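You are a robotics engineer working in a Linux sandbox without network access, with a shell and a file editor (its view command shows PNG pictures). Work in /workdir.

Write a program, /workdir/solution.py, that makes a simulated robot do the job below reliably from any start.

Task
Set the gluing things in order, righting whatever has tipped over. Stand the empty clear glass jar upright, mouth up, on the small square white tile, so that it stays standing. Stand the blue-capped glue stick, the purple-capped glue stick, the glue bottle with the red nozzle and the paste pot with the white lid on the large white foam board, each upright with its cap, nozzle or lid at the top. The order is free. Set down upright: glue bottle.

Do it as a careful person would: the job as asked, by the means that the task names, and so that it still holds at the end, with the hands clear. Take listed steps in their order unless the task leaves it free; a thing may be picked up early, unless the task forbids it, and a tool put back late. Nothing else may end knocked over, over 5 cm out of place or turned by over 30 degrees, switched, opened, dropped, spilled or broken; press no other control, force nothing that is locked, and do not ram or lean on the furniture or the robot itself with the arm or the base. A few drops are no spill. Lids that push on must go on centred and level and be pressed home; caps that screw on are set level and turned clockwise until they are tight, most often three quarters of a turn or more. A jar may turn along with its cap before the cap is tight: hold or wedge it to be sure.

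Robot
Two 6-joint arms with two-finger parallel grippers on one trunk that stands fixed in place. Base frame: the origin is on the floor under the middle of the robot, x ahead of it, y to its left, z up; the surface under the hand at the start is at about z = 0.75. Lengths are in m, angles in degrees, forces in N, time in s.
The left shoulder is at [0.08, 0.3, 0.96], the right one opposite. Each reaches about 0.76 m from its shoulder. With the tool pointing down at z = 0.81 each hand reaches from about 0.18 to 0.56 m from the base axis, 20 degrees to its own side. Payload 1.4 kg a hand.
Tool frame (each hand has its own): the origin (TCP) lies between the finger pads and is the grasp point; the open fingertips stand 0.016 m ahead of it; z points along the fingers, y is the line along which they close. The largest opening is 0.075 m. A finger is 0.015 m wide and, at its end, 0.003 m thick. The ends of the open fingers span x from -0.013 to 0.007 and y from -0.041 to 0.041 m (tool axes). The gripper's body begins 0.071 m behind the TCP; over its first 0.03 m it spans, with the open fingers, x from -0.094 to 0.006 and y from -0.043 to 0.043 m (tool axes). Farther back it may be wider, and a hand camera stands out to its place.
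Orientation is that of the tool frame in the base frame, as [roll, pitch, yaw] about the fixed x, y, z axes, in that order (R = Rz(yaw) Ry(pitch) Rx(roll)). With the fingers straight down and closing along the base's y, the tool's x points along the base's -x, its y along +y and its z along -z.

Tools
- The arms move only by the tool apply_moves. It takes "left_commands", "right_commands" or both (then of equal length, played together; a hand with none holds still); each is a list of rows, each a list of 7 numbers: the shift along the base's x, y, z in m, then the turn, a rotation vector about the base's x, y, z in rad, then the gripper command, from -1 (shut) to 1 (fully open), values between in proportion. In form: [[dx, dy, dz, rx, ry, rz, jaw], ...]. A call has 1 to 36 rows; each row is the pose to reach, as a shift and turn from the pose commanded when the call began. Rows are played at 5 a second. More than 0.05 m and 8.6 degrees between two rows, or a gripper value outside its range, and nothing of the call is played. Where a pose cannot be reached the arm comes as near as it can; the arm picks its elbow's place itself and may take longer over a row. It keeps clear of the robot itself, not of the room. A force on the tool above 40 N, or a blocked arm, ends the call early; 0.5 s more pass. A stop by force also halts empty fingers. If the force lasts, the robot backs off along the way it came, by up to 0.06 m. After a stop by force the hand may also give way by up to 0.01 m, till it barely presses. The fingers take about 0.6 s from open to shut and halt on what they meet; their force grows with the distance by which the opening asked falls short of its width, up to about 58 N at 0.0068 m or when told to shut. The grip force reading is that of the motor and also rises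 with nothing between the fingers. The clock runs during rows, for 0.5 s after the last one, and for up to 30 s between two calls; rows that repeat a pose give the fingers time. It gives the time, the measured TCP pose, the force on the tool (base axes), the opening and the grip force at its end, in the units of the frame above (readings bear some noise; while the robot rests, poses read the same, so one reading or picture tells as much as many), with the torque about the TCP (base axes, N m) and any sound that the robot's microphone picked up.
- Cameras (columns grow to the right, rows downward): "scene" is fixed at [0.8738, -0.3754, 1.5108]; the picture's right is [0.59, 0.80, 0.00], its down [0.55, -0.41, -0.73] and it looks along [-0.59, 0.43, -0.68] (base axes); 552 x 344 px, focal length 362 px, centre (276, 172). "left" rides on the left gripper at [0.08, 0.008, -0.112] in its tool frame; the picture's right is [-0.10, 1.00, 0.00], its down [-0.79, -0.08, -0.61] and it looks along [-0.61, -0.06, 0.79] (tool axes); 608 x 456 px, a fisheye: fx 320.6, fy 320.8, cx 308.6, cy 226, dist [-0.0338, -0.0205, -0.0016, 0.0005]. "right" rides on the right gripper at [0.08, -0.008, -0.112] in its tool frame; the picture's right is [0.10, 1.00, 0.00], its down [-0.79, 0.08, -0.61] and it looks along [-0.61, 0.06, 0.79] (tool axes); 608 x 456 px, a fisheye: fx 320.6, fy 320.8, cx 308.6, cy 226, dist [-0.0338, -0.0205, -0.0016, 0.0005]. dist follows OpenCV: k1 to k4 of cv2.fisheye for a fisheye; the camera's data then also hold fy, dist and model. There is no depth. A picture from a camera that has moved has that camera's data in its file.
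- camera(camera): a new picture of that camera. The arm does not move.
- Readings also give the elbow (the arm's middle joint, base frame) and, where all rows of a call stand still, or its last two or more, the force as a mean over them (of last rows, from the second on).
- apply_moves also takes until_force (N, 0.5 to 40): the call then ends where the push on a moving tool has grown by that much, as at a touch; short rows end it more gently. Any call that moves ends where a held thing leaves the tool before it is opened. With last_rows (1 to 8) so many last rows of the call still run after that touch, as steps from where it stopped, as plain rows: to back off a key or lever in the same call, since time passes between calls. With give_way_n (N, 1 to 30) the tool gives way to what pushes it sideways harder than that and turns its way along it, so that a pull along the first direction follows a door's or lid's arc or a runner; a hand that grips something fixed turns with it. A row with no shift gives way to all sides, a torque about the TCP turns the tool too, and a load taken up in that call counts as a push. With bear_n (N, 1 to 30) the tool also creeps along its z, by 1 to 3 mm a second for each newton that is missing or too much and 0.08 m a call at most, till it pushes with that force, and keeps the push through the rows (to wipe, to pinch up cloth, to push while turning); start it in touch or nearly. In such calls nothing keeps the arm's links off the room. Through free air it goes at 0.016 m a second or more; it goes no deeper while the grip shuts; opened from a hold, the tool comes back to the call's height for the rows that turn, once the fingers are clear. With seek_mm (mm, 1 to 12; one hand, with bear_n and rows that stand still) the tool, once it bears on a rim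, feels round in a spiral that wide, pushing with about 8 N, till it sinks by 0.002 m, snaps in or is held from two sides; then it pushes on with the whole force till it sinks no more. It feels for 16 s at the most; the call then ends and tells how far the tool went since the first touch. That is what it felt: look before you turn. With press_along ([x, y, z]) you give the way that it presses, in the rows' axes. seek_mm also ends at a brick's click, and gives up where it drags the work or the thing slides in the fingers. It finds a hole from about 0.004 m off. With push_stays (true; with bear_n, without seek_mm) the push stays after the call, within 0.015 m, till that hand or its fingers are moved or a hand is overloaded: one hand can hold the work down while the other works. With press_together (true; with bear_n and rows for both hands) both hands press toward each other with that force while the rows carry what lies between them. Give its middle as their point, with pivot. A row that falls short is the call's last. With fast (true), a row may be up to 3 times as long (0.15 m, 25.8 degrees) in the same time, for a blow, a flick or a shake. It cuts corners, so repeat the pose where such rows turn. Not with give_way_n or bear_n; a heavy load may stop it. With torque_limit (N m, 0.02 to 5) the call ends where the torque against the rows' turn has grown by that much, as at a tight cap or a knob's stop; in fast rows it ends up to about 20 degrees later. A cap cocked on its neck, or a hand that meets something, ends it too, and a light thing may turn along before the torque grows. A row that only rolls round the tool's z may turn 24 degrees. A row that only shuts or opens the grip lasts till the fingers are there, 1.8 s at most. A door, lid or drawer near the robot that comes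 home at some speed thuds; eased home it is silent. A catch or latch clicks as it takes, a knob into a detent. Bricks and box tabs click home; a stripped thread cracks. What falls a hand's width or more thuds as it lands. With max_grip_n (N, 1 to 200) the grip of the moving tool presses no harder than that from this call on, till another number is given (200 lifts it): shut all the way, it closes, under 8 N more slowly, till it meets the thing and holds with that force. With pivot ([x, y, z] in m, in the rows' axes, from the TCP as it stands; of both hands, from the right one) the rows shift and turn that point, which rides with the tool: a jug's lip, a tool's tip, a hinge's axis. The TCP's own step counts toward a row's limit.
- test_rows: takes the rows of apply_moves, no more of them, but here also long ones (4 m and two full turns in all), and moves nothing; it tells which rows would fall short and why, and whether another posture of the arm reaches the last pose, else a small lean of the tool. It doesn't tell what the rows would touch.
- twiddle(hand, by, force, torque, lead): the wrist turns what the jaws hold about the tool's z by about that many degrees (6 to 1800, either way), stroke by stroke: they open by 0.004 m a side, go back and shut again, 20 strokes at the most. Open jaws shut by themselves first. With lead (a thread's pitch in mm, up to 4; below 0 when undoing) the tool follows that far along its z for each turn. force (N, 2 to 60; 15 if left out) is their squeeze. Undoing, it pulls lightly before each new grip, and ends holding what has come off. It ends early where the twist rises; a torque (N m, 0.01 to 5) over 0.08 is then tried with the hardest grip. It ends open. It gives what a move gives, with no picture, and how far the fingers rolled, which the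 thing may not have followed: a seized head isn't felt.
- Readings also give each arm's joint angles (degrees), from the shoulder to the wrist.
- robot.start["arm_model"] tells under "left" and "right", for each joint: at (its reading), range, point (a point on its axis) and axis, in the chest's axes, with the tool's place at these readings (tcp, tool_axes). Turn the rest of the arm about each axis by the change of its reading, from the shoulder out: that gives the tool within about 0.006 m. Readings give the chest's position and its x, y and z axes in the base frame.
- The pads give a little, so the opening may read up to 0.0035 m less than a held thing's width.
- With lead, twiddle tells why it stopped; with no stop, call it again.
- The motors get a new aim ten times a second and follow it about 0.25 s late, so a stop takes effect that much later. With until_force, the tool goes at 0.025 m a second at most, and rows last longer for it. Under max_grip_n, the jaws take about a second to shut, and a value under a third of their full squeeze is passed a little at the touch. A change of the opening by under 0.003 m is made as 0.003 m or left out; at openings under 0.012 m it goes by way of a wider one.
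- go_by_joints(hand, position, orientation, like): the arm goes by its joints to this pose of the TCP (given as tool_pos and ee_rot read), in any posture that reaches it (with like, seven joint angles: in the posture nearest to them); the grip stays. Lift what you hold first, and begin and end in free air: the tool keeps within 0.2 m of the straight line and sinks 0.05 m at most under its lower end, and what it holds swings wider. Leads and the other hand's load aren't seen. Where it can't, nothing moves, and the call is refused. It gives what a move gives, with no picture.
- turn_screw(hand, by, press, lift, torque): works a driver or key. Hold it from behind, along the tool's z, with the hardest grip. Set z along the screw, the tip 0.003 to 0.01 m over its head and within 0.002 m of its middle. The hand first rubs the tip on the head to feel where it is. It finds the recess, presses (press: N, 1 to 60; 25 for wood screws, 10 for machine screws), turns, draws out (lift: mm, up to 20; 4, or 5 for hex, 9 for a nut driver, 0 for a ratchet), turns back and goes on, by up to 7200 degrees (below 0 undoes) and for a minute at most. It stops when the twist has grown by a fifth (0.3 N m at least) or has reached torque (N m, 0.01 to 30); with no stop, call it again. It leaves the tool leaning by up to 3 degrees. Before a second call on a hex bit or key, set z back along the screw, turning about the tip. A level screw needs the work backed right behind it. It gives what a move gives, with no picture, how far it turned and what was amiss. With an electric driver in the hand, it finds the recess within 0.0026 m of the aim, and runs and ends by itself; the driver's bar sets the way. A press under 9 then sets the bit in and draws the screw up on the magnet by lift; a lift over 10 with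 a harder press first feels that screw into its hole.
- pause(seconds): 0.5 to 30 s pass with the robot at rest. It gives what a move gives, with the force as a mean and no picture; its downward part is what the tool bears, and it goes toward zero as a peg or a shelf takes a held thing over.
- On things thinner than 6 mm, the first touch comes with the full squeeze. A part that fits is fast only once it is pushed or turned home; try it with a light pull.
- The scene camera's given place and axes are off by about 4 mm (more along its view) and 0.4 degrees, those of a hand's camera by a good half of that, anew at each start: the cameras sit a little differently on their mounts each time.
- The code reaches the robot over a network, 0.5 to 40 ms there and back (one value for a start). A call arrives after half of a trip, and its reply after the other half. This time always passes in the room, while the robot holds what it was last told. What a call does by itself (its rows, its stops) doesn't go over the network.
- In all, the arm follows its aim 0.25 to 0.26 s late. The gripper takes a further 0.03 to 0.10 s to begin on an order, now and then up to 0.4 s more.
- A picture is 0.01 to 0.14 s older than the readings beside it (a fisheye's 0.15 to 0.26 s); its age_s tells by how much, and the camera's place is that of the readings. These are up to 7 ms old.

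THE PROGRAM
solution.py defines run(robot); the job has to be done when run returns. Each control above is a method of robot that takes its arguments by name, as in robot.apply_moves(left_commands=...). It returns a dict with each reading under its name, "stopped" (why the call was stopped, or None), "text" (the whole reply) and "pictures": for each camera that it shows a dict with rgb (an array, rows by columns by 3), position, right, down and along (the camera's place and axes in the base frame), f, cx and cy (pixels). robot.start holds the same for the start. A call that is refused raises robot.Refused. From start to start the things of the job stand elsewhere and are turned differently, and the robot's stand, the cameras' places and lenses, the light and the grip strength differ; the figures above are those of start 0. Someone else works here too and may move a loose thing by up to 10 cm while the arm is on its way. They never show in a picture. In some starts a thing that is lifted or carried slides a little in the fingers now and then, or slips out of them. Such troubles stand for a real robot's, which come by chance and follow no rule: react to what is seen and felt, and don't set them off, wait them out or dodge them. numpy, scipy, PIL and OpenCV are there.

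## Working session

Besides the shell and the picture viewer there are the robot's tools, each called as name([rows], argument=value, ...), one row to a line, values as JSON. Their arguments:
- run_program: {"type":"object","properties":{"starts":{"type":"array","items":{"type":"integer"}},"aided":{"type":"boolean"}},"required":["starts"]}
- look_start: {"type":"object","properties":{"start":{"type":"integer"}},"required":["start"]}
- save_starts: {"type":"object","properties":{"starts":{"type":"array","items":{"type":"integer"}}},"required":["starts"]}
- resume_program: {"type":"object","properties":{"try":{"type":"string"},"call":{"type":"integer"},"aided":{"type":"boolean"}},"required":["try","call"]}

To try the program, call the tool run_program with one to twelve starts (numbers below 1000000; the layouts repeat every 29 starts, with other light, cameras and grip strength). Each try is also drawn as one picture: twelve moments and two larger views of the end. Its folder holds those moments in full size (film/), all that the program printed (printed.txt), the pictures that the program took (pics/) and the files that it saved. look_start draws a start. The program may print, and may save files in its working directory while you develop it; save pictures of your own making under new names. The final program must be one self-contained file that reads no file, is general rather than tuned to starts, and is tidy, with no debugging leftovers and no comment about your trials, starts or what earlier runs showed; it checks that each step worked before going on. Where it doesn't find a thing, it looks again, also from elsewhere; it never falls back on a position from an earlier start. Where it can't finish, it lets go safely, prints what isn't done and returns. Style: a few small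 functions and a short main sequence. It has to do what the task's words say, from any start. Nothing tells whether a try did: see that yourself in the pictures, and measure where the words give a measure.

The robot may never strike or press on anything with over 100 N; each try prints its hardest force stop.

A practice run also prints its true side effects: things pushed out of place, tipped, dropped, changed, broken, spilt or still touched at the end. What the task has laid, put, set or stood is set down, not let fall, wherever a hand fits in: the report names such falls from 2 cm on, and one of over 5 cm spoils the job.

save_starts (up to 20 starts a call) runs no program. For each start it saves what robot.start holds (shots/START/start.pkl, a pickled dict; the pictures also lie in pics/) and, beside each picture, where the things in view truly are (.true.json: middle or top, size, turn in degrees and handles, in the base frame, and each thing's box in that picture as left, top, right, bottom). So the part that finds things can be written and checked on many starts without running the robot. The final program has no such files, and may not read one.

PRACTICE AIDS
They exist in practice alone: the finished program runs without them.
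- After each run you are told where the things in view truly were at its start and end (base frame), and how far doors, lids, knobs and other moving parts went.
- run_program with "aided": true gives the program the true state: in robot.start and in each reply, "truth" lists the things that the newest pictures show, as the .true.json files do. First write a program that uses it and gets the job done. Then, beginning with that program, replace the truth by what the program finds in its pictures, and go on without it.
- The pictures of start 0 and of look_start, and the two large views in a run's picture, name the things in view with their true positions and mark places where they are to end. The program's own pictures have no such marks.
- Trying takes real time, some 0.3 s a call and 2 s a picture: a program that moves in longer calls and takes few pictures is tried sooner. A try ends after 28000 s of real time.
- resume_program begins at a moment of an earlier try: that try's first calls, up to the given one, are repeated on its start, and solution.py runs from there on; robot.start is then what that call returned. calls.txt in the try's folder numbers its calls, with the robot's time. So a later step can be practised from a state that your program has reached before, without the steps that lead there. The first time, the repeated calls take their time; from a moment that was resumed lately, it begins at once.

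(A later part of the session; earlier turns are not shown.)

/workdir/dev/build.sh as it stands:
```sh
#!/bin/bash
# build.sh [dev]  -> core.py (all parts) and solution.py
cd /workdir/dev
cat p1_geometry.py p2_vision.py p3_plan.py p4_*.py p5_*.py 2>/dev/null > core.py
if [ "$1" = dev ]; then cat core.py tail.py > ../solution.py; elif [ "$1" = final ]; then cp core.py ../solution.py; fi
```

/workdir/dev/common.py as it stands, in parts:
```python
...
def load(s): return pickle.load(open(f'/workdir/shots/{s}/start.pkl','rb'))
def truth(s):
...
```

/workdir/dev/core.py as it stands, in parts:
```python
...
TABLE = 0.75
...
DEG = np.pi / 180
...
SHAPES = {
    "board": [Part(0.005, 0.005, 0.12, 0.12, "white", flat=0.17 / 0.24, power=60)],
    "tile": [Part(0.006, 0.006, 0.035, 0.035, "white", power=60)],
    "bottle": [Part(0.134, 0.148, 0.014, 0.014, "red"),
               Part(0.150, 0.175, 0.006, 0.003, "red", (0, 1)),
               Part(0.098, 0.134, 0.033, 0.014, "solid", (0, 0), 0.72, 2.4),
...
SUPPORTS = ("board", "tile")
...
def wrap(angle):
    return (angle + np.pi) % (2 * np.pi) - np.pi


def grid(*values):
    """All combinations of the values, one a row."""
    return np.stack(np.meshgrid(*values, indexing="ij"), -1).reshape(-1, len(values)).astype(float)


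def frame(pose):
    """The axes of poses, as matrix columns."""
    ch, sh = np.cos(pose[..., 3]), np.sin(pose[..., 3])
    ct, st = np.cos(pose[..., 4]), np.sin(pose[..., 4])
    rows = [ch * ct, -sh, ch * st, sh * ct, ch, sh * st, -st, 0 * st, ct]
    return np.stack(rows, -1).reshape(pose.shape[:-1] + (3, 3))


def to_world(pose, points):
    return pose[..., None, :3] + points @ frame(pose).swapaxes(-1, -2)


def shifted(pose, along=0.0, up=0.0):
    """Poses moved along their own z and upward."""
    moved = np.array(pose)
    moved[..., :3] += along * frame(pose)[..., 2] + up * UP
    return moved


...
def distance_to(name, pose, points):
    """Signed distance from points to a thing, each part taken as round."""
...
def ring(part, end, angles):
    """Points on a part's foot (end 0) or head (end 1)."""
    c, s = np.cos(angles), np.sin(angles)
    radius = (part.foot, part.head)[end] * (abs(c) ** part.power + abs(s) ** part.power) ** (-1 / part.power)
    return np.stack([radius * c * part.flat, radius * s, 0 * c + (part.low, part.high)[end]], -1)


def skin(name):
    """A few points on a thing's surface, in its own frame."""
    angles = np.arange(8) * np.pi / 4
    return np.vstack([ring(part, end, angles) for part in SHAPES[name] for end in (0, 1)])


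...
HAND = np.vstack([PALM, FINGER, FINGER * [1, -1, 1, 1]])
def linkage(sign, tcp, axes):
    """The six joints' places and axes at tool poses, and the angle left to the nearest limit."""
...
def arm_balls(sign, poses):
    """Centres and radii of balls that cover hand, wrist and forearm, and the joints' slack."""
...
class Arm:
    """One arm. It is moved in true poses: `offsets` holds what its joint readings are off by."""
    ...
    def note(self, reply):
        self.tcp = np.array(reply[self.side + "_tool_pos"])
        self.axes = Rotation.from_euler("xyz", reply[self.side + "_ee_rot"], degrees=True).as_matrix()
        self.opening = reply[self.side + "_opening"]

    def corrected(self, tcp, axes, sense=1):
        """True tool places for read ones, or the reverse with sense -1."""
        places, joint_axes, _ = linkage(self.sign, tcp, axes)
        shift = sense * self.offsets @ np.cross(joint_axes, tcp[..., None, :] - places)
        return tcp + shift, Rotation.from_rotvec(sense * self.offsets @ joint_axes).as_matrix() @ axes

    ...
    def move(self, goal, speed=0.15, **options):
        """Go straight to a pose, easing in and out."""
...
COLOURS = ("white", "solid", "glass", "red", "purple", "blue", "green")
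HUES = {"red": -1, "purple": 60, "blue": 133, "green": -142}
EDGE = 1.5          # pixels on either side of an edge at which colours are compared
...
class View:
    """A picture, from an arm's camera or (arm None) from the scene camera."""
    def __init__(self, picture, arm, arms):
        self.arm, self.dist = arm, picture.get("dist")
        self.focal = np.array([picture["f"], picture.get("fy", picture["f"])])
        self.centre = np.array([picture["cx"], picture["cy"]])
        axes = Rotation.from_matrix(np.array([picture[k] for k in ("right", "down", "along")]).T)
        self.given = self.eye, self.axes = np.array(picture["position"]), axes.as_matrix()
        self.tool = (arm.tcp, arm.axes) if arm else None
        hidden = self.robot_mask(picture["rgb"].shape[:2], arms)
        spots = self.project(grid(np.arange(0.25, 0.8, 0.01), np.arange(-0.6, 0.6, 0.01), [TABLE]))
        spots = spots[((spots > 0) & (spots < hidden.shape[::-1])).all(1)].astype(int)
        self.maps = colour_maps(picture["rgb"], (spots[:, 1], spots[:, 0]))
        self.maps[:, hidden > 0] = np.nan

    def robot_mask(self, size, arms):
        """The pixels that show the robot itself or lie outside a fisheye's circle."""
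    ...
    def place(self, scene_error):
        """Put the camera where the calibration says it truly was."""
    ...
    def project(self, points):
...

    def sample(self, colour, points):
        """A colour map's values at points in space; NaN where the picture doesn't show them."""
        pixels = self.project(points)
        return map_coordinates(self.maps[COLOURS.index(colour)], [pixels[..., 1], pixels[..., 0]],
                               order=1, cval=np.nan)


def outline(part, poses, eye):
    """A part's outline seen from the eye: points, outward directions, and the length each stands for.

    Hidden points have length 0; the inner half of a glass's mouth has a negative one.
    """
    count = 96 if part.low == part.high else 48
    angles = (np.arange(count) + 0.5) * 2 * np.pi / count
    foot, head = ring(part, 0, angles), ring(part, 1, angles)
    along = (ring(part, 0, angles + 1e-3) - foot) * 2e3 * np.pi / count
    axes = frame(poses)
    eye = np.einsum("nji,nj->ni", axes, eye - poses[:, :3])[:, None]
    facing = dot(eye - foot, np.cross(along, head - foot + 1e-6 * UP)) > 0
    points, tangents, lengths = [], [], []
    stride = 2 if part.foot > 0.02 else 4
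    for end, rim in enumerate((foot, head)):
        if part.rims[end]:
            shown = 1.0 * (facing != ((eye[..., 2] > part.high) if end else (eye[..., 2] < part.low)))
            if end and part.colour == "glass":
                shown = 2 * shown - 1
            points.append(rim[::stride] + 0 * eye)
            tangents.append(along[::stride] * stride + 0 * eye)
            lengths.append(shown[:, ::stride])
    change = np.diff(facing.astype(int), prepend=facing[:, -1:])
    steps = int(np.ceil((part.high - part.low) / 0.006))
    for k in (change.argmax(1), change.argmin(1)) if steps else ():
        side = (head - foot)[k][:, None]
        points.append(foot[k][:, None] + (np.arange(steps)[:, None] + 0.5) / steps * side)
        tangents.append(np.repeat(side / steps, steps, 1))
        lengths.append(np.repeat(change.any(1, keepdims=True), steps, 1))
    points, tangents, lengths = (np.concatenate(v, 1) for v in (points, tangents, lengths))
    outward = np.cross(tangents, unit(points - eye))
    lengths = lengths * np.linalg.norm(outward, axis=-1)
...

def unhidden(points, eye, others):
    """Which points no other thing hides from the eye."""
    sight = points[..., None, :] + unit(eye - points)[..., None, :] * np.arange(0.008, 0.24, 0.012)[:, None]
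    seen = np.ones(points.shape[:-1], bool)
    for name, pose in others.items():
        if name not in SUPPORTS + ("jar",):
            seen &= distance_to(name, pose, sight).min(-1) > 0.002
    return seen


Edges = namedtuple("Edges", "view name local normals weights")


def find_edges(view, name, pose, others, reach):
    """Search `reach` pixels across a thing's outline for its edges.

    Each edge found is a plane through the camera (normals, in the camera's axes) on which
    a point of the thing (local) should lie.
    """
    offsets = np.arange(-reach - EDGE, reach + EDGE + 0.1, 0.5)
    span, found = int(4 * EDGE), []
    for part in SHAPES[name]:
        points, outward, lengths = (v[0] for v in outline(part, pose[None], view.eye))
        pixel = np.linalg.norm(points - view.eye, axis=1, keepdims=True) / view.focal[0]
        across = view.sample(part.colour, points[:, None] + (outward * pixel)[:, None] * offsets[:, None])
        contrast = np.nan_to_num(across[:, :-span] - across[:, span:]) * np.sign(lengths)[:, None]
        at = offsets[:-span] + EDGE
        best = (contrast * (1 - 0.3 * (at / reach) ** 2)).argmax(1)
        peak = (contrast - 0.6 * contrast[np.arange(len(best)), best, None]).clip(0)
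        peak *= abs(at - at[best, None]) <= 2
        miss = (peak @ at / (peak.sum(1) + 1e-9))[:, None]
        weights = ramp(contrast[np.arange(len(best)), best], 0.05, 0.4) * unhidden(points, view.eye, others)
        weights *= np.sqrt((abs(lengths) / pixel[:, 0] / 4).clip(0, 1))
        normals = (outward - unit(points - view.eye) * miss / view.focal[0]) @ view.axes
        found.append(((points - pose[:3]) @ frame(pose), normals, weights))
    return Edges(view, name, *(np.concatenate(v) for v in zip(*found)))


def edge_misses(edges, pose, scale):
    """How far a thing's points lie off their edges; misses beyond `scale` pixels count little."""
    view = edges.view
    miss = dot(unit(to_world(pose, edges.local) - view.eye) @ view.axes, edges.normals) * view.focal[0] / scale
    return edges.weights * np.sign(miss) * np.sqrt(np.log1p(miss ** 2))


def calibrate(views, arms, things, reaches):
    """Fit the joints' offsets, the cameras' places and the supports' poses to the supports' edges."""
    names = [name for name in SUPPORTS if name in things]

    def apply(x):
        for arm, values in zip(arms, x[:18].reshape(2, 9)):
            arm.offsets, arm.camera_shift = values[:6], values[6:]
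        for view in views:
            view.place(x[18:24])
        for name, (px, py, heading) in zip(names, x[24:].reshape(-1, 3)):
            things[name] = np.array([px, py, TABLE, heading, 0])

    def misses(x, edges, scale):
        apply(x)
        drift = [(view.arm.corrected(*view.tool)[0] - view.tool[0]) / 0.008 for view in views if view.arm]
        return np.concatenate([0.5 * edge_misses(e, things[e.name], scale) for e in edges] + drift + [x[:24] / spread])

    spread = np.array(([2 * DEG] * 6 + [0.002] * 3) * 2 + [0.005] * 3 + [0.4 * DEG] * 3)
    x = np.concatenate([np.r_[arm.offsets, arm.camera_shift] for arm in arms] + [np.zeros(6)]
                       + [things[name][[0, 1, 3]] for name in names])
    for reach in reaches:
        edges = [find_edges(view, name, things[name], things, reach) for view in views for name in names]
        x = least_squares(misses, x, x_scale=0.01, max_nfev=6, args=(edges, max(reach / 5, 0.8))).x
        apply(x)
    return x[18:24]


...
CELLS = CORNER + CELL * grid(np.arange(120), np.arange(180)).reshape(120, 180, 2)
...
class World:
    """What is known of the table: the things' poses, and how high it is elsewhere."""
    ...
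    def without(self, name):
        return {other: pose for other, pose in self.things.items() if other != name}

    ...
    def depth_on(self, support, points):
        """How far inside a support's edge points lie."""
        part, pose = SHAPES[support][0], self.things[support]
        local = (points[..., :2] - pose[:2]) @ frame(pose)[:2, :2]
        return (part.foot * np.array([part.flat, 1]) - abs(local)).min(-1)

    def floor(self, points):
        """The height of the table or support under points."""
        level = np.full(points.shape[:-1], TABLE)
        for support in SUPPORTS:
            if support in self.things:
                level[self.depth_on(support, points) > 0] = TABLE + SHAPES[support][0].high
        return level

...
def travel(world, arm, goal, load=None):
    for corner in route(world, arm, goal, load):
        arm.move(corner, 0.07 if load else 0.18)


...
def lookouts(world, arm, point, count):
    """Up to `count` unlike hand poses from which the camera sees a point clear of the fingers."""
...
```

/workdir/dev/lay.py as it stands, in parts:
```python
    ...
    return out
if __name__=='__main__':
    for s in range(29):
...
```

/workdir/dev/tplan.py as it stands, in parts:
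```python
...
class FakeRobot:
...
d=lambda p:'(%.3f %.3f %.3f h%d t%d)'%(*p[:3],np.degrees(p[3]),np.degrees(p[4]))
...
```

```bash
cd /workdir/dev; python - <<'E'
s=open('p2_vision.py').read()
s=s.replace("""        hidden = self.robot_mask(picture["rgb"].shape[:2], arms)
""","""        self.robot = self.robot_mask(picture["rgb"].shape[:2], arms)
""").replace("""(spots < hidden.shape[::-1])""","""(spots < self.robot.shape[::-1])""").replace("""        self.maps[:, hidden > 0] = np.nan
""","""        self.cover({})
""")
s=s.replace('''    def sample(self, colour, points):
        """A colour map's values at points in space; NaN where the picture doesn't show them."""
        pixels = self.project(points)
        return map_coordinates(self.maps[COLOURS.index(colour)], [pixels[..., 1], pixels[..., 0]],
                               order=1, cval=np.nan)
''','''    def cover(self, things):
        """From now on leave out the pixels that show the robot or these things."""
        mask = np.zeros_like(self.robot)
        for name, pose in things.items():
            if name not in SUPPORTS + ("jar",):
                for points in np.split(skin(name), len(SHAPES[name])):
                    corners = self.project(to_world(pose, points)).round().astype(np.int32)
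                    cv2.fillConvexPoly(mask, cv2.convexHull(corners), 1)
        self.blind = np.where(cv2.dilate(mask, np.ones((5, 5))) | self.robot, np.float32("nan"), np.float32(0))

    def sample(self, colour, points):
        """A colour map's values at points in space; NaN where the picture doesn't show them."""
        pixels = self.project(points)
        return map_coordinates(self.maps[COLOURS.index(colour)] + self.blind, [pixels[..., 1], pixels[..., 0]],
                               order=1, cval=np.nan)
''')
a=s.index('def unhidden'); b=s.index('Edges = namedtuple')
s=s[:a]+s[b:]
s=s.replace("def find_edges(view, name, pose, others, reach):","def find_edges(view, name, pose, reach):")
s=s.replace(" * unhidden(points, view.eye, others)","")
s=s.replace("""        edges = [find_edges(view, name, things[name], things, reach) for view in views for name in names]
""","""        for view in views:
            view.cover(things)
        edges = [find_edges(view, name, things[name], reach) for view in views for name in names]
""")
s=s.replace("def outline(part, poses, eye):","def outline(part, poses, eye, count=48):")
s=s.replace("""    count = 96 if part.low == part.high else 48
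""","""    count *= 2 if part.low == part.high else 1
""")
s=s.replace("steps = int(np.ceil((part.high - part.low) / 0.006))","steps = int(np.ceil((part.high - part.low) * count / 0.3))")
open('p2_vision.py','w').write(s)
s=open('p1_geometry.py').read()
s=s.replace("angles = np.arange(8) * np.pi / 4","angles = np.arange(16) * np.pi / 8")
open('p1_geometry.py','w').write(s)
E
cat > p4_find.py <<'E'

# ---------------------------------------------------------------- finding things

def likeness(views, name, poses, blur=0.0):
    """How well the views show a thing at each of the poses, if its edges may lie `blur` off.

    Also gives how many pixels of its outline are in view.
    """
    totals, shown = {}, {}
    for view in views:
        for part in SHAPES[name]:
            points, outward, lengths = outline(part, poses, view.eye, 16 if blur else 48)
            pixel = np.linalg.norm(points - view.eye, axis=-1) / view.focal[0]
            step = outward * (min(blur, 0.8 * part.foot) + EDGE * pixel)[..., None]
            inside, outside = view.sample(part.colour, np.stack([points - step, points + step]))
            lengths = np.where(np.isnan(inside - outside), 0, lengths / pixel)
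            totals[part.colour] = totals.get(part.colour, 0) + np.nansum((inside - outside) * lengths, -1)
            shown[part.colour] = shown.get(part.colour, 0) + abs(lengths).sum(-1)
    scores = [totals[colour] / (shown[colour] + 20) for colour in totals]
    return (2 * scores[0] + scores[-1]) / 3, shown[SHAPES[name][0].colour]


def refit(views, name, pose, reaches=(8, 4, 2), spread=(0.02, 0.02, 0.0005, 0.5, 0.001)):
    """Fit a pose to the edges near it; `spread` tells how far each of its numbers may be off."""
    guess = pose

    def misses(pose, edges, scale):
        return np.concatenate([edge_misses(e, pose, scale) for e in edges] + [(pose - guess) / spread])

    for reach in reaches:
        edges = [find_edges(view, name, pose, reach) for view in views]
        pose = least_squares(misses, pose, x_scale=spread, max_nfev=6, args=(edges, max(reach / 4, 0.8))).x
    return pose


def lying_height(name):
    return max(part.foot * part.flat for part in SHAPES[name])


def candidates(world, views, name, centre, radius, lying):
    """Poses round a centre that put a thing's first part where its colour shows."""
    part = SHAPES[name][0]
    step, middle = np.clip(0.3 * part.foot, 0.005, 0.02), (part.low + part.high) / 2
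    offsets = np.arange(-radius, radius, step)
    places = grid(centre[0] + offsets, centre[1] + offsets, [TABLE])
    places = places[(np.linalg.norm(places[:, :2] - centre[:2], axis=1) < radius) & within_reach(places)]
    if name not in SUPPORTS:
        places[:, 2] = world.floor(places)
    places[:, 2] += lying_height(name) if lying else middle
    around = grid([-1, 0, 1], [-1, 0, 1], [0]) * 0.4 * part.foot
    colour = np.array([view.sample(part.colour, places[:, None] + around) for view in views])
    colour = np.nansum(colour, (0, 2)) / (np.isfinite(colour).sum((0, 2)) + 4)
    places = places[np.argsort(-colour)[:150 if part.colour in HUES else 700]]
    turns = 360 if lying else {"board": 180, "bottle": 180, "tile": 90}.get(name, 1)
    poses = np.vstack([np.c_[places, np.tile([heading * DEG, lying * np.pi / 2], (len(places), 1))]
                       for heading in range(0, turns, 15)])
    return shifted(poses, -middle * (name not in SUPPORTS)) - [0, 0, middle * (name in SUPPORTS), 0, 0], step


def within_reach(points):
    return (points[..., 0] > 0.15) & (np.hypot(points[..., 0] - 0.06, abs(points[..., 1]) - 0.3) < 0.76)


def search(world, views, name, centre=(0.4, 0.0), radius=0.6):
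    """The pose, upright or lying, in which the views show a thing best, and its likeness."""
    for view in views:
        view.cover(world.without(name))
    found = []
    for lying in (0,) if name in SUPPORTS else (0, 1):
        poses, step = candidates(world, views, name, np.array(centre), radius, lying)
        scores = np.concatenate([likeness(views, name, some, 0.7 * step)[0]
                                 for some in np.array_split(poses, len(poses) // 2000 + 1)])
        for _ in range(4):
            best = poses[scores.argmax()]
            found.append(refit(views, name, best))
            apart = np.linalg.norm(to_world(poses, skin(name)[::16]) - to_world(best, skin(name)[::16]), axis=-1)
            scores[apart.max(-1) < 0.03] = -np.inf
    scores = likeness(views, name, np.array(found))[0]
    return found[scores.argmax()], scores.max()


def map_table(world, views):
    """Mark where the views show bare wood or a support; anything else may be clutter."""
    points = np.dstack([CELLS, np.full(CELLS.shape[:2], TABLE)])
    for view in views:
        view.cover({})
    clutter = np.array([view.sample("solid", points) for view in views])
    bare = (clutter < 0.4).sum(0) > 0.3 * np.isfinite(clutter).sum(0)
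    for name, pose in world.things.items():
        bare |= world.depth_on(name, points) > -0.015 if name in SUPPORTS else distance_to(name, pose, points) < 0.04
    world.relief = np.where(cv2.erode(bare.astype(np.uint8), np.ones((3, 3))), world.floor(points), TABLE + 0.025)
    world.relief[(CELLS[..., 0] < 0.16) & (abs(CELLS[..., 1]) < 0.46)] = 0.88
E
cat > p5_job.py <<'E'


# ---------------------------------------------------------------- the job

class Bench:
    """The robot with its two arms and what it knows of the table."""

    def __init__(self, robot):
        self.robot, self.world, self.scene_error = robot, World(), np.zeros(6)
        self.arms = [Arm(robot, "left"), Arm(robot, "right")]

    def look(self, arm=None):
        """A view from an arm's camera, or from the scene camera."""
        reply = self.robot.pause(seconds=0.5)
        for each in self.arms:
            each.note(reply)
        camera = arm.side if arm else "scene"
        view = View(self.robot.camera(camera=camera)["pictures"][camera], arm, self.arms)
        view.place(self.scene_error)
        return view

    def park(self, arm):
        travel(self.world, arm, np.array([0.27, 0.56 * arm.sign, 1.02, 0.5 * arm.sign, np.pi]))

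    def look_round(self, arm, aims):
        """Views from an arm's camera: for each (point, count), that many of the point."""
        views = []
        for point, count in aims:
            for pose in lookouts(self.world, arm, point, count):
                travel(self.world, arm, pose)
                views.append(self.look(arm))
        self.park(arm)
        return views
E
cat > tail.py <<'E'


# ================= development only
import pickle, time
class Recorder:
    def __init__(self, robot):
        self._r, self.start, self.Refused = robot, robot.start, robot.Refused
        self.log = [('start', {}, self.strip(robot.start))]
        self.truth = robot.start.get('truth')
    def strip(self, r):
        r = dict(r)
        r['pictures'] = {c: {k: v for k, v in p.items() if k != 'rgb'} for c, p in (r.get('pictures') or {}).items()}
        return r
    def __getattr__(self, name):
        def call(**kw):
            r = getattr(self._r, name)(**kw)
            self.log.append((name, kw, self.strip(r)))
            if r.get('truth'): self.truth = r['truth']
            return r
        return call
    def save(self):
        pickle.dump(self.log, open('log.pkl', 'wb'))
def run(robot):
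    robot = Recorder(robot)
    try:
        b = Bench(robot)
        for arm in b.arms:
            arm.move(shifted(arm.pose, up=0.13))
            b.park(arm)
        views = [b.look()]
        t=time.time()
        board, sc = search(b.world, views, 'board')
        print(board.round(3), sc, time.time()-t)
        for arm in b.arms:
            views += b.look_round(arm, [(board[:3], 3), (np.array([0.48, 0.22 * arm.sign, TABLE]), 2)])
    finally:
        robot.save()
E
./build.sh dev
cat > tsearch.py <<'E'
import time,sys
from lay import *
from core import *
from tplan import FakeRobot,d
for s in range(0,40,3):
    st=load(s);P=poses(truth(s));rb=FakeRobot(st);b=Bench(rb)
    t=time.time();v=View(st['pictures']['scene'],None,b.arms)
    p,sc=search(b.world,[v],'board');print(s,d(p),d(P['board']),'%.2f %.1fs'%(sc,time.time()-t))
E
python tsearch.py
```

```text
0 (0.383 -0.197 0.750 h180 t0) (0.380 -0.196 0.750 h0 t0) 0.68 0.3s
3 (0.385 -0.235 0.750 h0 t0) (0.380 -0.239 0.750 h0 t0) 0.58 0.2s
6 (0.377 -0.190 0.750 h0 t0) (0.380 -0.196 0.750 h0 t0) 0.79 0.2s
9 (0.332 -0.205 0.750 h0 t0) (0.330 -0.203 0.750 h0 t0) 0.74 0.2s
12 (0.390 -0.214 0.750 h0 t0) (0.380 -0.223 0.750 h0 t0) 0.77 0.2s
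15 (0.377 -0.265 0.750 h0 t0) (0.380 -0.258 0.750 h0 t0) 0.70 0.2s
18 (0.393 -0.261 0.750 h180 t0) (0.380 -0.259 0.750 h0 t0) 0.62 0.2s
21 (0.389 -0.027 0.750 h180 t0) (0.380 -0.026 0.750 h0 t0) 0.61 0.2s
24 (0.383 -0.227 0.750 h0 t0) (0.380 -0.234 0.750 h0 t0) 0.69 0.2s
27 (0.388 -0.305 0.750 h0 t0) (0.380 -0.308 0.750 h0 t0) 0.79 0.2s
30 (0.429 -0.114 0.750 h179 t0) (0.430 -0.111 0.750 h0 t0) 0.63 0.2s
33 (0.429 -0.177 0.750 h0 t0) (0.430 -0.173 0.750 h0 t0) 0.67 0.2s
36 (0.332 -0.138 0.750 h0 t0) (0.330 -0.133 0.750 h0 t0) 0.71 0.2s
39 (0.377 -0.063 0.750 h0 t0) (0.380 -0.070 0.750 h0 t0) 0.82 0.2s
```

```bash
cd /workdir/dev; sed -i 's/    return shifted(poses, -middle \* (name not in SUPPORTS)) - .*/    return shifted(poses, -middle), step/' p4_find.py; ./build.sh dev
```

```text
(no output)
```

run_program(starts=[2,5,9], aided=true)

```text
start 2: the program crashed; ended at 2 s after 1 calls; force stops 0; side effects: none; picture: runs/007_start2/film.png
truly, at the start (base frame, m): rinsing jar middle [0.591, 0.252, 0.782], turned -89.0 degrees; drip tile middle [0.457, 0.122, 0.753], turned 120.0 degrees; white glue bottle middle [0.562, 0.066, 0.837], turned -178.0 degrees; foam base board top [0.43, -0.169, 0.755], turned -90.0 degrees; glue stick middle [0.58, -0.209, 0.791], turned -90.0 degrees; glue stick middle [0.6, -0.119, 0.791], turned -90.0 degrees; paste pot middle [0.44, 0.031, 0.775], turned -90.0 degrees; paint pot lid middle [0.48, 0.251, 0.797], turned -90.0 degrees; paint pot middle [0.48, 0.251, 0.775], turned -90.0 degrees; foam base board middle [0.43, -0.169, 0.752], turned -90.0 degrees; glue stick cap middle [0.58, -0.209, 0.822], turned -90.0 degrees; blue glue stick knob middle [0.58, -0.209, 0.756], turned to -0.0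 degrees (shut 0.0, open 720.0); paper swim ring middle [0.635, -0.315, 0.75], its own corners [[0.624, -0.304, 0.75], [0.624, -0.326, 0.75], [0.646, -0.326, 0.75], [0.646, -0.304, 0.75]], 100% lying open; glue stick cap middle [0.6, -0.119, 0.822], turned -90.0 degrees; paper swim ring middle [0.63, -0.385, 0.75], its own corners [[0.619, -0.374, 0.75], [0.619, -0.396, 0.75], [0.641, -0.396, 0.75], [0.641, -0.374, 0.75]], 100% lying open; paste pot lid middle [0.44, 0.031, 0.797], turned -90.0 degrees
truly, at the end (base frame, m): rinsing jar middle [0.591, 0.252, 0.782], turned -89.0 degrees; drip tile middle [0.457, 0.122, 0.753], turned 120.0 degrees; white glue bottle middle [0.562, 0.066, 0.837], turned -178.0 degrees; foam base board top [0.43, -0.169, 0.755], turned -90.0 degrees; glue stick middle [0.58, -0.209, 0.791], turned -90.0 degrees; glue stick middle [0.6, -0.119, 0.791], turned -90.0 degrees; paste pot middle [0.44, 0.031, 0.775], turned -90.0 degrees; foam base board middle [0.43, -0.169, 0.752], turned -90.0 degrees; glue stick cap middle [0.58, -0.209, 0.822], turned -90.0 degrees; paint pot lid middle [0.48, 0.251, 0.797], turned -90.0 degrees; blue glue stick knob middle [0.58, -0.209, 0.756], turned to -0.0 degrees (shut 0.0, open 720.0); paint pot middle [0.48, 0.251, 0.775], turned -90.0 degrees; paper swim ring middle [0.635, -0.315, 0.75], its own corners [[0.624, -0.304, 0.75], [0.624, -0.326, 0.75], [0.646, -0.326, 0.75], [0.646, -0.304, 0.75]], 100% lying open; glue stick cap middle [0.6, -0.119, 0.822], turned -90.0 degrees; paper swim ring middle [0.63, -0.385, 0.75], its own corners [[0.619, -0.374, 0.75], [0.619, -0.396, 0.75], [0.641, -0.396, 0.75], [0.641, -0.374, 0.75]], 100% lying open; purple glue stick knob middle [0.6, -0.119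, 0.756], turned to -0.0 degrees (shut 0.0, open 720.0)
truly, parts that move: blue glue stick knob turns from 0 (shut) to 720 (open) degrees: -0 at the start, -0 to -0 on the way, -0 at the end; purple glue stick knob turns from 0 (shut) to 720 (open) degrees: -0 at the start, -0 to -0 on the way, -0 at the end
Traceback (most recent call last):
  File "solution.py", line 796, in run
    b.park(arm)
    ~~~~~~^^^^^
  File "solution.py", line 757, in park
    travel(self.world, arm, np.array([0.27, 0.56 * arm.sign, 1.02, 0.5 * arm.sign, np.pi]))
    ~~~~~~^^^^^^^^^^^^^^^^^^^^^^^^^^^^^^^^^^^^^^^^^^^^^^^^^^^^^^^^^^^^^^^^^^^^^^^^^^^^^^^^^
  File "solution.py", line 531, in travel
    for corner in route(world, arm, goal, load):
                  ~~~~~^^^^^^^^^^^^^^^^^^^^^^^^
  File "solution.py", line 527, in route
    raise Trouble("found no clear way")
<run_path>.Trouble: found no clear way

start 5: the program crashed; ended at 2 s after 1 calls; force stops 0; side effects: none; picture: runs/007_start5/film.png
truly, at the start (base frame, m): rinsing jar middle [0.715, 0.092, 0.782], turned -134.0 degrees; drip tile middle [0.554, 0.125, 0.753], turned -93.0 degrees; white glue bottle middle [0.497, -0.083, 0.837], turned 17.0 degrees; foam base board top [0.304, -0.092, 0.755], turned -135.0 degrees; glue stick middle [0.382, -0.226, 0.791], turned -135.0 degrees; glue stick middle [0.46, -0.177, 0.791], turned -135.0 degrees; paste pot middle [0.453, 0.042, 0.775], turned -135.0 degrees; glue stick cap middle [0.382, -0.226, 0.822], turned -135.0 degrees; blue glue stick knob middle [0.382, -0.226, 0.756], turned to -0.0 degrees (shut 0.0, open 720.0); glue stick cap middle [0.46, -0.177, 0.822], turned -135.0 degrees; paper swim ring middle [0.524, -0.315, 0.75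], its own corners [[0.524, -0.299, 0.75], [0.509, -0.315, 0.75], [0.524, -0.33, 0.75], [0.54, -0.315, 0.75]], 100% lying open; paper air bed middle [0.529, -0.314, 0.75], its own corners [[0.521, -0.299, 0.75], [0.512, -0.317, 0.75], [0.541, -0.33, 0.75], [0.549, -0.313, 0.75]], 100% lying open; paper swim ring middle [0.297, -0.389, 0.75], its own corners [[0.297, -0.373, 0.75], [0.282, -0.389, 0.75], [0.297, -0.404, 0.75], [0.312, -0.389, 0.75]], 100% lying open; purple glue stick knob middle [0.46, -0.177, 0.756], turned to -0.0 degrees (shut 0.0, open 720.0); wooden parasol stand middle [0.322, -0.456, 0.763], turned -135.0 degrees; paper parasol middle [0.556, -0.38, 0.774], turned -120.0 degrees
truly, at the end (base frame, m): rinsing jar middle [0.715, 0.092, 0.782], turned -134.0 degrees; drip tile middle [0.554, 0.125, 0.753], turned -93.0 degrees; white glue bottle middle [0.497, -0.083, 0.837], turned 17.0 degrees; foam base board top [0.304, -0.092, 0.755], turned -135.0 degrees; glue stick middle [0.382, -0.226, 0.791], turned -135.0 degrees; glue stick middle [0.46, -0.177, 0.791], turned -135.0 degrees; paste pot middle [0.453, 0.042, 0.775], turned -135.0 degrees; glue stick cap middle [0.382, -0.226, 0.822], turned -135.0 degrees; blue glue stick knob middle [0.382, -0.226, 0.756], turned to -0.0 degrees (shut 0.0, open 720.0); glue stick cap middle [0.46, -0.177, 0.822], turned -135.0 degrees; paper swim ring middle [0.524, -0.315, 0.75], its own corners [[0.524, -0.299, 0.75], [0.509, -0.315, 0.75], [0.524, -0.33, 0.75], [0.54, -0.315, 0.75]], 100% lying open; paper air bed middle [0.529, -0.314, 0.75], its own corners [[0.521, -0.299, 0.75], [0.512, -0.317, 0.75], [0.541, -0.33, 0.75], [0.549, -0.313, 0.75]], 100% lying open; paper swim ring middle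 [0.297, -0.389, 0.75], its own corners [[0.297, -0.373, 0.75], [0.282, -0.389, 0.75], [0.297, -0.404, 0.75], [0.312, -0.389, 0.75]], 100% lying open; purple glue stick knob middle [0.46, -0.177, 0.756], turned to -0.0 degrees (shut 0.0, open 720.0); wooden parasol stand middle [0.322, -0.456, 0.763], turned -135.0 degrees; paper parasol middle [0.556, -0.38, 0.774], turned -120.0 degrees
truly, parts that move: blue glue stick knob turns from 0 (shut) to 720 (open) degrees: -0 at the start, -0 to -0 on the way, -0 at the end; purple glue stick knob turns from 0 (shut) to 720 (open) degrees: -0 at the start, -0 to -0 on the way, -0 at the end
Traceback (most recent call last):
  File "solution.py", line 796, in run
    b.park(arm)
    ~~~~~~^^^^^
  File "solution.py", line 757, in park
    travel(self.world, arm, np.array([0.27, 0.56 * arm.sign, 1.02, 0.5 * arm.sign, np.pi]))
    ~~~~~~^^^^^^^^^^^^^^^^^^^^^^^^^^^^^^^^^^^^^^^^^^^^^^^^^^^^^^^^^^^^^^^^^^^^^^^^^^^^^^^^^
  File "solution.py", line 531, in travel
    for corner in route(world, arm, goal, load):
                  ~~~~~^^^^^^^^^^^^^^^^^^^^^^^^
  File "solution.py", line 527, in route
    raise Trouble("found no clear way")
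<run_path>.Trouble: found no clear way

start 9: the program crashed; ended at 2 s after 1 calls; force stops 0; side effects: none; picture: runs/007_start9/film.png
truly, at the start (base frame, m): rinsing jar middle [0.491, 0.218, 0.782], turned -89.0 degrees; drip tile middle [0.258, -0.026, 0.753], turned -175.0 degrees; white glue bottle middle [0.438, -0.011, 0.837], turned 86.0 degrees; foam base board top [0.33, -0.203, 0.755], turned -90.0 degrees; glue stick middle [0.48, -0.243, 0.791], turned -90.0 degrees; glue stick middle [0.5, -0.153, 0.791], turned -90.0 degrees; paste pot middle [0.34, -0.003, 0.775], turned -90.0 degrees; glue stick cap middle [0.48, -0.243, 0.822], turned -90.0 degrees; paint pot lid middle [0.38, 0.217, 0.797], turned -90.0 degrees; paint pot middle [0.38, 0.217, 0.775], turned -90.0 degrees; blue glue stick knob middle [0.48, -0.243, 0.756], turned to -0.0 degrees (shut 0.0, open 720.0); foam base board middle [0.33, -0.203, 0.752], turned -90.0 degrees; paper swim ring middle [0.53, -0.285, 0.75], its own corners [[0.519, -0.274, 0.75], [0.519, -0.296, 0.75], [0.541, -0.296, 0.75], [0.541, -0.274, 0.75]], 100% lying open; glue stick cap middle [0.5, -0.153, 0.822], turned -90.0 degrees; purple glue stick knob middle [0.5, -0.153, 0.756], turned to -0.0 degrees (shut 0.0, open 720.0); wooden parasol stand middle [0.6, -0.245, 0.763], turned -90.0 degrees
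truly, at the end (base frame, m): rinsing jar middle [0.491, 0.218, 0.782], turned -89.0 degrees; drip tile middle [0.258, -0.026, 0.753], turned -175.0 degrees; white glue bottle middle [0.438, -0.011, 0.837], turned 86.0 degrees; foam base board top [0.33, -0.203, 0.755], turned -90.0 degrees; glue stick middle [0.48, -0.243, 0.791], turned -90.0 degrees; glue stick middle [0.5, -0.153, 0.791], turned -90.0 degrees; paste pot middle [0.34, -0.003, 0.775], turned -90.0 degrees; glue stick cap middle [0.48, -0.243, 0.822], turned -90.0 degrees; blue glue stick knob middle [0.48, -0.243, 0.756], turned to -0.0 degrees (shut 0.0, open 720.0); foam base board middle [0.33, -0.203, 0.752], turned -90.0 degrees; paper swim ring middle [0.53, -0.285, 0.75], its own corners [[0.519, -0.274, 0.75], [0.519, -0.296, 0.75], [0.541, -0.296, 0.75], [0.541, -0.274, 0.75]], 100% lying open; glue stick cap middle [0.5, -0.153, 0.822], turned -90.0 degrees; purple glue stick knob middle [0.5, -0.153, 0.756], turned to -0.0 degrees (shut 0.0, open 720.0); paint pot lid middle [0.38, 0.217, 0.797], turned -90.0 degrees; wooden parasol stand middle [0.6, -0.245, 0.763], turned -90.0 degrees; paint pot middle [0.38, 0.217, 0.775], turned -90.0 degrees
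truly, parts that move: blue glue stick knob turns from 0 (shut) to 720 (open) degrees: -0 at the start, -0 to -0 on the way, -0 at the end; purple glue stick knob turns from 0 (shut) to 720 (open) degrees: -0 at the start, -0 to -0 on the way, -0 at the end
Traceback (most recent call last):
  File "solution.py", line 796, in run
    b.park(arm)
    ~~~~~~^^^^^
  File "solution.py", line 757, in park
    travel(self.world, arm, np.array([0.27, 0.56 * arm.sign, 1.02, 0.5 * arm.sign, np.pi]))
    ~~~~~~^^^^^^^^^^^^^^^^^^^^^^^^^^^^^^^^^^^^^^^^^^^^^^^^^^^^^^^^^^^^^^^^^^^^^^^^^^^^^^^^^
  File "solution.py", line 531, in travel
    for corner in route(world, arm, goal, load):
                  ~~~~~^^^^^^^^^^^^^^^^^^^^^^^^
  File "solution.py", line 527, in route
    raise Trouble("found no clear way")
<run_path>.Trouble: found no clear way
```

```bash
cd /workdir/dev; python - <<'E'
from lay import *
from core import *
from tplan import FakeRobot,d
st=load(2)
print([ (j['at'],j['range']) for j in st['arm_model']['left']['joints']] if 'joints' in st['arm_model']['left'] else st['arm_model']['left'])
for s in range(29):
    st=load(s);b=Bench(FakeRobot(st)); print(s,[d(a.pose) for a in b.arms],[int(np.degrees(arm_balls(a.sign,shifted(a.pose,up=0.1))[2])) for a in b.arms])
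for z in (0.95,1.0,1.05):
  for p in (0,15,30):
    print(z,p,np.degrees(arm_balls(1,np.array([0.27,0.56,z,0.5,np.pi-p*DEG]))[2]).round())
E
```

```text
{'at': [0.12, 26.68, 0.0, 93.11, 59.54, 89.61, -0.29], 'range': [[-148.0, 173.0], [-88.0, 118.0], [0.0, 0.0], [2.0, 175.0], [-88.0, 88.0], [2.0, 178.0], [-118.0, 118.0]], 'point': [[0.06, 0.3, -0.0409], [0.08, 0.2999, 0.0], [0.08, 0.2999, 0.0], [0.1985, 0.2997, 0.2359], [0.441, 0.2992, 0.1663], [0.4813, 0.2991, 0.0927], [0.4422, 0.2989, 0.057]], 'axis': [[0.0, 0.0, -1.0], [0.0022, 1.0, 0.0], [0.0, 0.0, 0.0], [0.0022, 1.0, 0.0], [0.0022, 1.0, 0.0], [0.9999, -0.0022, 0.0118], [-0.0118, 0.0069, 0.9999]], 'slides': [False, False, False, False, False, False, False], 'tcp': [0.3998, 0.2984, -0.0745], 'tool_axes': [[-0.9999, 0.0073, -0.0118], [0.0074, 1.0, -0.0068], [0.0118, -0.0069, -0.9999]]}
0 ['(0.398 0.298 0.886 h0 t179)', '(0.398 -0.300 0.885 h0 t179)'] [6, 6]
1 ['(0.320 0.552 0.884 h0 t179)', '(0.398 -0.302 0.884 h0 t179)'] [5, 6]
2 ['(0.400 0.298 0.885 h0 t179)', '(0.398 -0.299 0.884 h0 t179)'] [6, 6]
3 ['(0.398 0.298 0.885 h0 t180)', '(0.399 -0.299 0.885 h0 t179)'] [5, 6]
4 ['(0.398 0.299 0.885 h0 t179)', '(0.397 -0.299 0.884 h0 t179)'] [6, 6]
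5 ['(0.398 0.301 0.885 h0 t179)', '(0.398 -0.303 0.885 h0 t179)'] [6, 6]
6 ['(0.398 0.300 0.885 h0 t179)', '(0.398 -0.299 0.884 h0 t179)'] [6, 6]
7 ['(0.397 0.303 0.890 h0 t180)', '(0.398 -0.303 0.888 h0 t179)'] [4, 5]
8 ['(0.393 0.302 0.891 h0 t181)', '(0.397 -0.300 0.885 h0 t180)'] [3, 6]
9 ['(0.399 0.303 0.886 h0 t179)', '(0.398 -0.302 0.884 h0 t179)'] [6, 6]
10 ['(0.290 0.570 0.888 h0 t179)', '(0.398 -0.298 0.884 h0 t179)'] [4, 6]
11 ['(0.396 0.300 0.884 h0 t180)', '(0.399 -0.301 0.886 h0 t179)'] [6, 6]
12 ['(0.398 0.297 0.885 h0 t179)', '(0.396 -0.303 0.884 h0 t180)'] [6, 5]
13 ['(0.398 0.297 0.885 h0 t179)', '(0.397 -0.302 0.884 h0 t180)'] [5, 6]
14 ['(0.312 0.553 0.888 h0 t179)', '(0.399 -0.299 0.885 h0 t179)'] [4, 6]
15 ['(0.397 0.302 0.885 h0 t180)', '(0.398 -0.298 0.884 h0 t179)'] [6, 6]
16 ['(0.400 0.300 0.887 h0 t179)', '(0.400 -0.299 0.885 h0 t179)'] [6, 6]
17 ['(0.288 0.572 0.889 h0 t179)', '(0.398 -0.300 0.884 h0 t179)'] [4, 6]
18 ['(0.398 0.301 0.887 h0 t179)', '(0.394 -0.300 0.885 h0 t180)'] [6, 5]
19 ['(0.398 0.301 0.885 h0 t179)', '(0.397 -0.299 0.884 h0 t180)'] [6, 6]
20 ['(0.397 0.297 0.886 h0 t179)', '(0.399 -0.299 0.885 h0 t179)'] [6, 6]
21 ['(0.256 0.590 0.894 h0 t180)', '(0.399 -0.302 0.884 h0 t179)'] [3, 6]
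22 ['(0.282 0.576 0.887 h0 t180)', '(0.398 -0.301 0.885 h0 t179)'] [5, 6]
23 ['(0.267 0.589 0.883 h0 t180)', '(0.398 -0.300 0.885 h0 t179)'] [5, 6]
24 ['(0.398 0.299 0.887 h0 t179)', '(0.394 -0.303 0.885 h0 t180)'] [5, 5]
25 ['(0.397 0.301 0.886 h0 t179)', '(0.397 -0.299 0.884 h0 t180)'] [5, 6]
26 ['(0.398 0.300 0.886 h0 t179)', '(0.398 -0.303 0.884 h0 t179)'] [6, 6]
27 ['(0.398 0.302 0.884 h0 t179)', '(0.398 -0.300 0.884 h0 t179)'] [6, 6]
28 ['(0.396 0.300 0.887 h0 t180)', '(0.396 -0.299 0.884 h0 t180)'] [5, 5]
0.95 0 15.0
0.95 15 32.0
0.95 30 39.0
1.0 0 3.0
1.0 15 20.0
1.0 30 37.0
1.05 0 -11.0
1.05 15 8.0
1.05 30 26.0
```

```bash
cd /workdir/dev; cat > mock.py <<'E'
"""Kinematic stand-in for the robot, only for checking the program's logic."""
import copy, sys, time
from lay import *
import core
from core import *
from tplan import d
RGB={'white':(235,235,235),'solid':(205,205,205),'red':(190,45,45),'purple':(130,70,190),'blue':(45,85,170),'green':(45,140,65)}
class Mock:
    class Refused(Exception): pass
    def __init__(s,n,events=None):
        s.st=load(n); s.things=poses(truth(n)); rng=np.random.default_rng(n); s.events=events or (lambda m:None)
        s.start=s.st; s.arms={k:Arm(s,k) for k in('left','right')}; s.held={}; s.calls=0; s.pics=0; s.t=0; s.worst={}
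        for a in s.arms.values(): a.offsets=rng.normal(size=6)*1.2*DEG
        s.rel={k:(s.arms[k].axes.T@(s.st['pictures'][k]['position']-s.arms[k].tcp),s.arms[k].axes.T@np.array([s.st['pictures'][k][q] for q in('right','down','along')]).T) for k in s.arms}
    def reply(s,stopped=None):
        r={'stopped':stopped,'text':'','time':s.t}; s.calls+=1
        for k,a in s.arms.items():
            r[k+'_tool_pos']=a.tcp.tolist(); r[k+'_ee_rot']=Rotation.from_matrix(a.axes).as_euler('xyz',degrees=True).tolist(); r[k+'_opening']=a.opening; r[k+'_wrist_force']=[0,0,0]; r[k+'_grip_force']=0
        return r
    def pause(s,seconds): s.t+=seconds; return s.reply()
    def drop(s,k):
        n=s.held.pop(k)[0]; p=s.things[n]; w=World(); w.things=s.things; fl=w.floor(p[None,:3])[0]
        print('   mock: released',n,d(p),'low %.1f mm'%((to_world(p,skin(n))[:,2].min()-fl)*1e3))
        if abs(wrap(p[4]))<0.3: p[4]=0;p[2]=fl
        else: p[4]=np.sign(wrap(p[4]))*np.pi/2;p[2]=fl+lying_height(n)
    def apply_moves(s,left_commands=None,right_commands=None,**o):
        k='left' if left_commands else 'right'; rows=np.array(left_commands or right_commands); a=s.arms[k]; t0,R0=a.tcp,a.axes; prev=np.zeros(7)
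        assert len(rows)<=36
        for r in rows:
            assert np.linalg.norm(r[:3]-prev[:3])<=0.05,'long row'
            assert (Rotation.from_rotvec(r[3:6])*Rotation.from_rotvec(prev[3:6]).inv()).magnitude()<=8.6*DEG,'turn row'
            prev=r; a.tcp=t0+r[:3]; a.axes=Rotation.from_rotvec(r[3:6]).as_matrix()@R0; s.t+=0.2
            tcp,R=a.corrected(a.tcp,a.axes)
            if linkage(a.sign,a.tcp,a.axes)[2]<-2*DEG: print('   mock: beyond limits',d(a.pose))
            want=(r[6]+1)*0.0375
            if k in s.held:
                n,p,z,w=s.held[k]; z=R@z; old=s.things[n]
                h=np.arctan2(z[1],z[0]) if abs(z[2])<0.9 else old[3]
                s.things[n]=np.r_[tcp+R@p,h,np.arccos(z[2].clip(-1,1)) if abs(z[2])<0.9 else 0]
                if want>w: s.drop(k); a.opening=want
            else:
                if want<a.opening-1e-4:
                    for n,p in s.things.items():
                        if n in SUPPORTS: continue
                        line=tcp+np.linspace(-.037,.037,75)[:,None]*R[:,1]+0.008*R[:,2]; ins=distance_to(n,p,line)<0.002
                        w=(ins.sum()-4)*1e-3
                        if w>max(want,0.008):
                            off=np.linspace(-.037,.037,75)[ins].mean(); print('   mock: gripped',n,'off %.1f mm, width %.0f'%(off*1e3,w*1e3)); p[:3]-=off*R[:,1]
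                            s.held[k]=(n,R.T@(p[:3]-tcp),R.T@frame(p)[:,2],w); want=w; break
                a.opening=want
            c=tcp+HAND[:,:3]@R.T
            for n,p in s.things.items():
                if n in SUPPORTS or (k in s.held and s.held[k][0]==n): continue
                g=(distance_to(n,p,c)-HAND[:,3]).min(); s.worst[n]=min(s.worst.get(n,1),g)
            s.worst['table']=min(s.worst.get('table',1),(c[:,2]-HAND[:,3]).min()-TABLE)
        s.t+=0.5; s.events(s)
        return s.reply()
    def camera(s,camera):
        s.pics+=1; pic=dict(s.st['pictures'][camera]); a=s.arms.get(camera)
        if a:
            p,R=s.rel[camera]; pic['position']=a.tcp+a.axes@p; pic['right'],pic['down'],pic['along']=(a.axes@R).T
        v=View.__new__(View); v.dist=pic.get('dist'); v.focal=np.array([pic['f'],pic.get('fy',pic['f'])]); v.centre=np.array([pic['cx'],pic['cy']])
        v.eye,v.axes=np.array(pic['position']),Rotation.from_matrix(np.array([pic[k] for k in('right','down','along')]).T).as_matrix()
        if a: tcp,T=a.corrected(a.tcp,a.axes); v.eye=tcp+T@p; v.axes=T@R
        img=np.zeros_like(pic['rgb']); img[:]=(175,142,112)
        def hull(im,pts,col):
            if ((pts-v.eye)@v.axes[:,2]).min()>0.02: cv2.fillPoly(im,[cv2.convexHull((v.project(pts)*16).astype(np.int32))],col,cv2.LINE_AA,4)
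        for n,p in sorted(s.things.items(),key=lambda e:(e[0] not in SUPPORTS,-np.linalg.norm(e[1][:3]-v.eye))):
            for part in sorted(SHAPES[n],key=lambda q:q.low):
                pts=to_world(p,np.vstack([ring(part,e,np.arange(96)*np.pi/48) for e in(0,1)]))
                if part.colour=='glass':
                    m=np.zeros(img.shape[:2],np.uint8); hull(m,pts,255)
                    if part.rims[1]: hull(m,pts[96:],60)
                    img=(img*(1-m[...,None]/255*np.array([.14,.08,.1]))).astype(np.uint8)
                else: hull(img,pts,RGB[part.colour])
        pic['rgb']=img; return {'pictures':{camera:pic}}
if __name__=='__main__':
    for n in map(int,sys.argv[1:]):
        m=Mock(n); t=time.time(); print('== start',n); core.run(m)
        print('calls',m.calls,'pics',m.pics,'robot s %.0f'%m.t,'cpu %.0f'%(time.time()-t),{k:round(v*1e3) for k,v in m.worst.items()})
E
cat >> p5_job.py <<'E'

    def survey(self):
        """Look the table over with all cameras, calibrate the arms on the way, and find the things."""
        for arm in self.arms:
            arm.move(arm.pose + [0, 0, 0.12, 0, -20 * DEG])
            self.park(arm)
        views = [self.look()]
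        board, _ = search(self.world, views, "board")
        self.world.things["board"] = board
        for arm in self.arms:
            views += self.look_round(arm, [(board[:3], 3), (np.array([0.48, 0.22 * arm.sign, TABLE]), 2)])
        return views


def run(robot):
    bench = Bench(robot)
    bench.survey()
E
sed -i 's/np.array(\[0.27, 0.56 \* arm.sign, 1.02, 0.5 \* arm.sign, np.pi\])/np.array([0.28, 0.56 * arm.sign, 1.02, 0.5 * arm.sign, 155 * DEG])/' p5_job.py
python - <<'E'
s=open('/workdir/dev/tail.py').read()
s=s[:s.index('def run(robot)')]+'''_run = run
def run(robot):
    robot = Recorder(robot)
    try:
        _run(robot)
    finally:
        robot.save()
'''
open('/workdir/dev/tail.py','w').write(s)
E
./build.sh dev; python mock.py 2 5 9 21 27
```

```text
== start 2
calls 55 pics 11 robot s 97 cpu 1 {'jar': 137, 'bottle': 86, 'paste pot': 161, 'paint pot': 83, 'blue stick': 136, 'purple stick': 175, 'table': 118}
== start 5
calls 55 pics 11 robot s 106 cpu 1 {'jar': 268, 'bottle': 132, 'paste pot': 176, 'blue stick': 55, 'purple stick': 109, 'paint pot': 208, 'table': 129}
== start 9
calls 55 pics 11 robot s 95 cpu 1 {'jar': 82, 'bottle': 122, 'paste pot': 178, 'paint pot': 83, 'blue stick': 70, 'purple stick': 131, 'table': 123}
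== start 21Traceback (most recent call last):
  File "/workdir/dev/mock.py", line 79, in <module>
    m=Mock(n); t=time.time(); print('== start',n); core.run(m)
                                                   ~~~~~~~~^^^
  File "/workdir/dev/core.py", line 784, in run
    bench.survey()
    ~~~~~~~~~~~~^^
  File "/workdir/dev/core.py", line 778, in survey
    views += self.look_round(arm, [(board[:3], 3), (np.array([0.48, 0.22 * arm.sign, TABLE]), 2)])
             ~~~~~~~~~~~~~~~^^^^^^^^^^^^^^^^^^^^^^^^^^^^^^^^^^^^^^^^^^^^^^^^^^^^^^^^^^^^^^^^^^^^^^
  File "/workdir/dev/core.py", line 764, in look_round
    travel(self.world, arm, pose)
    ~~~~~~^^^^^^^^^^^^^^^^^^^^^^^
  File "/workdir/dev/core.py", line 531, in travel
    for corner in route(world, arm, goal, load):
                  ~~~~~^^^^^^^^^^^^^^^^^^^^^^^^
  File "/workdir/dev/core.py", line 527, in route
    raise Trouble("found no clear way")
core.Trouble: found no clear way
```

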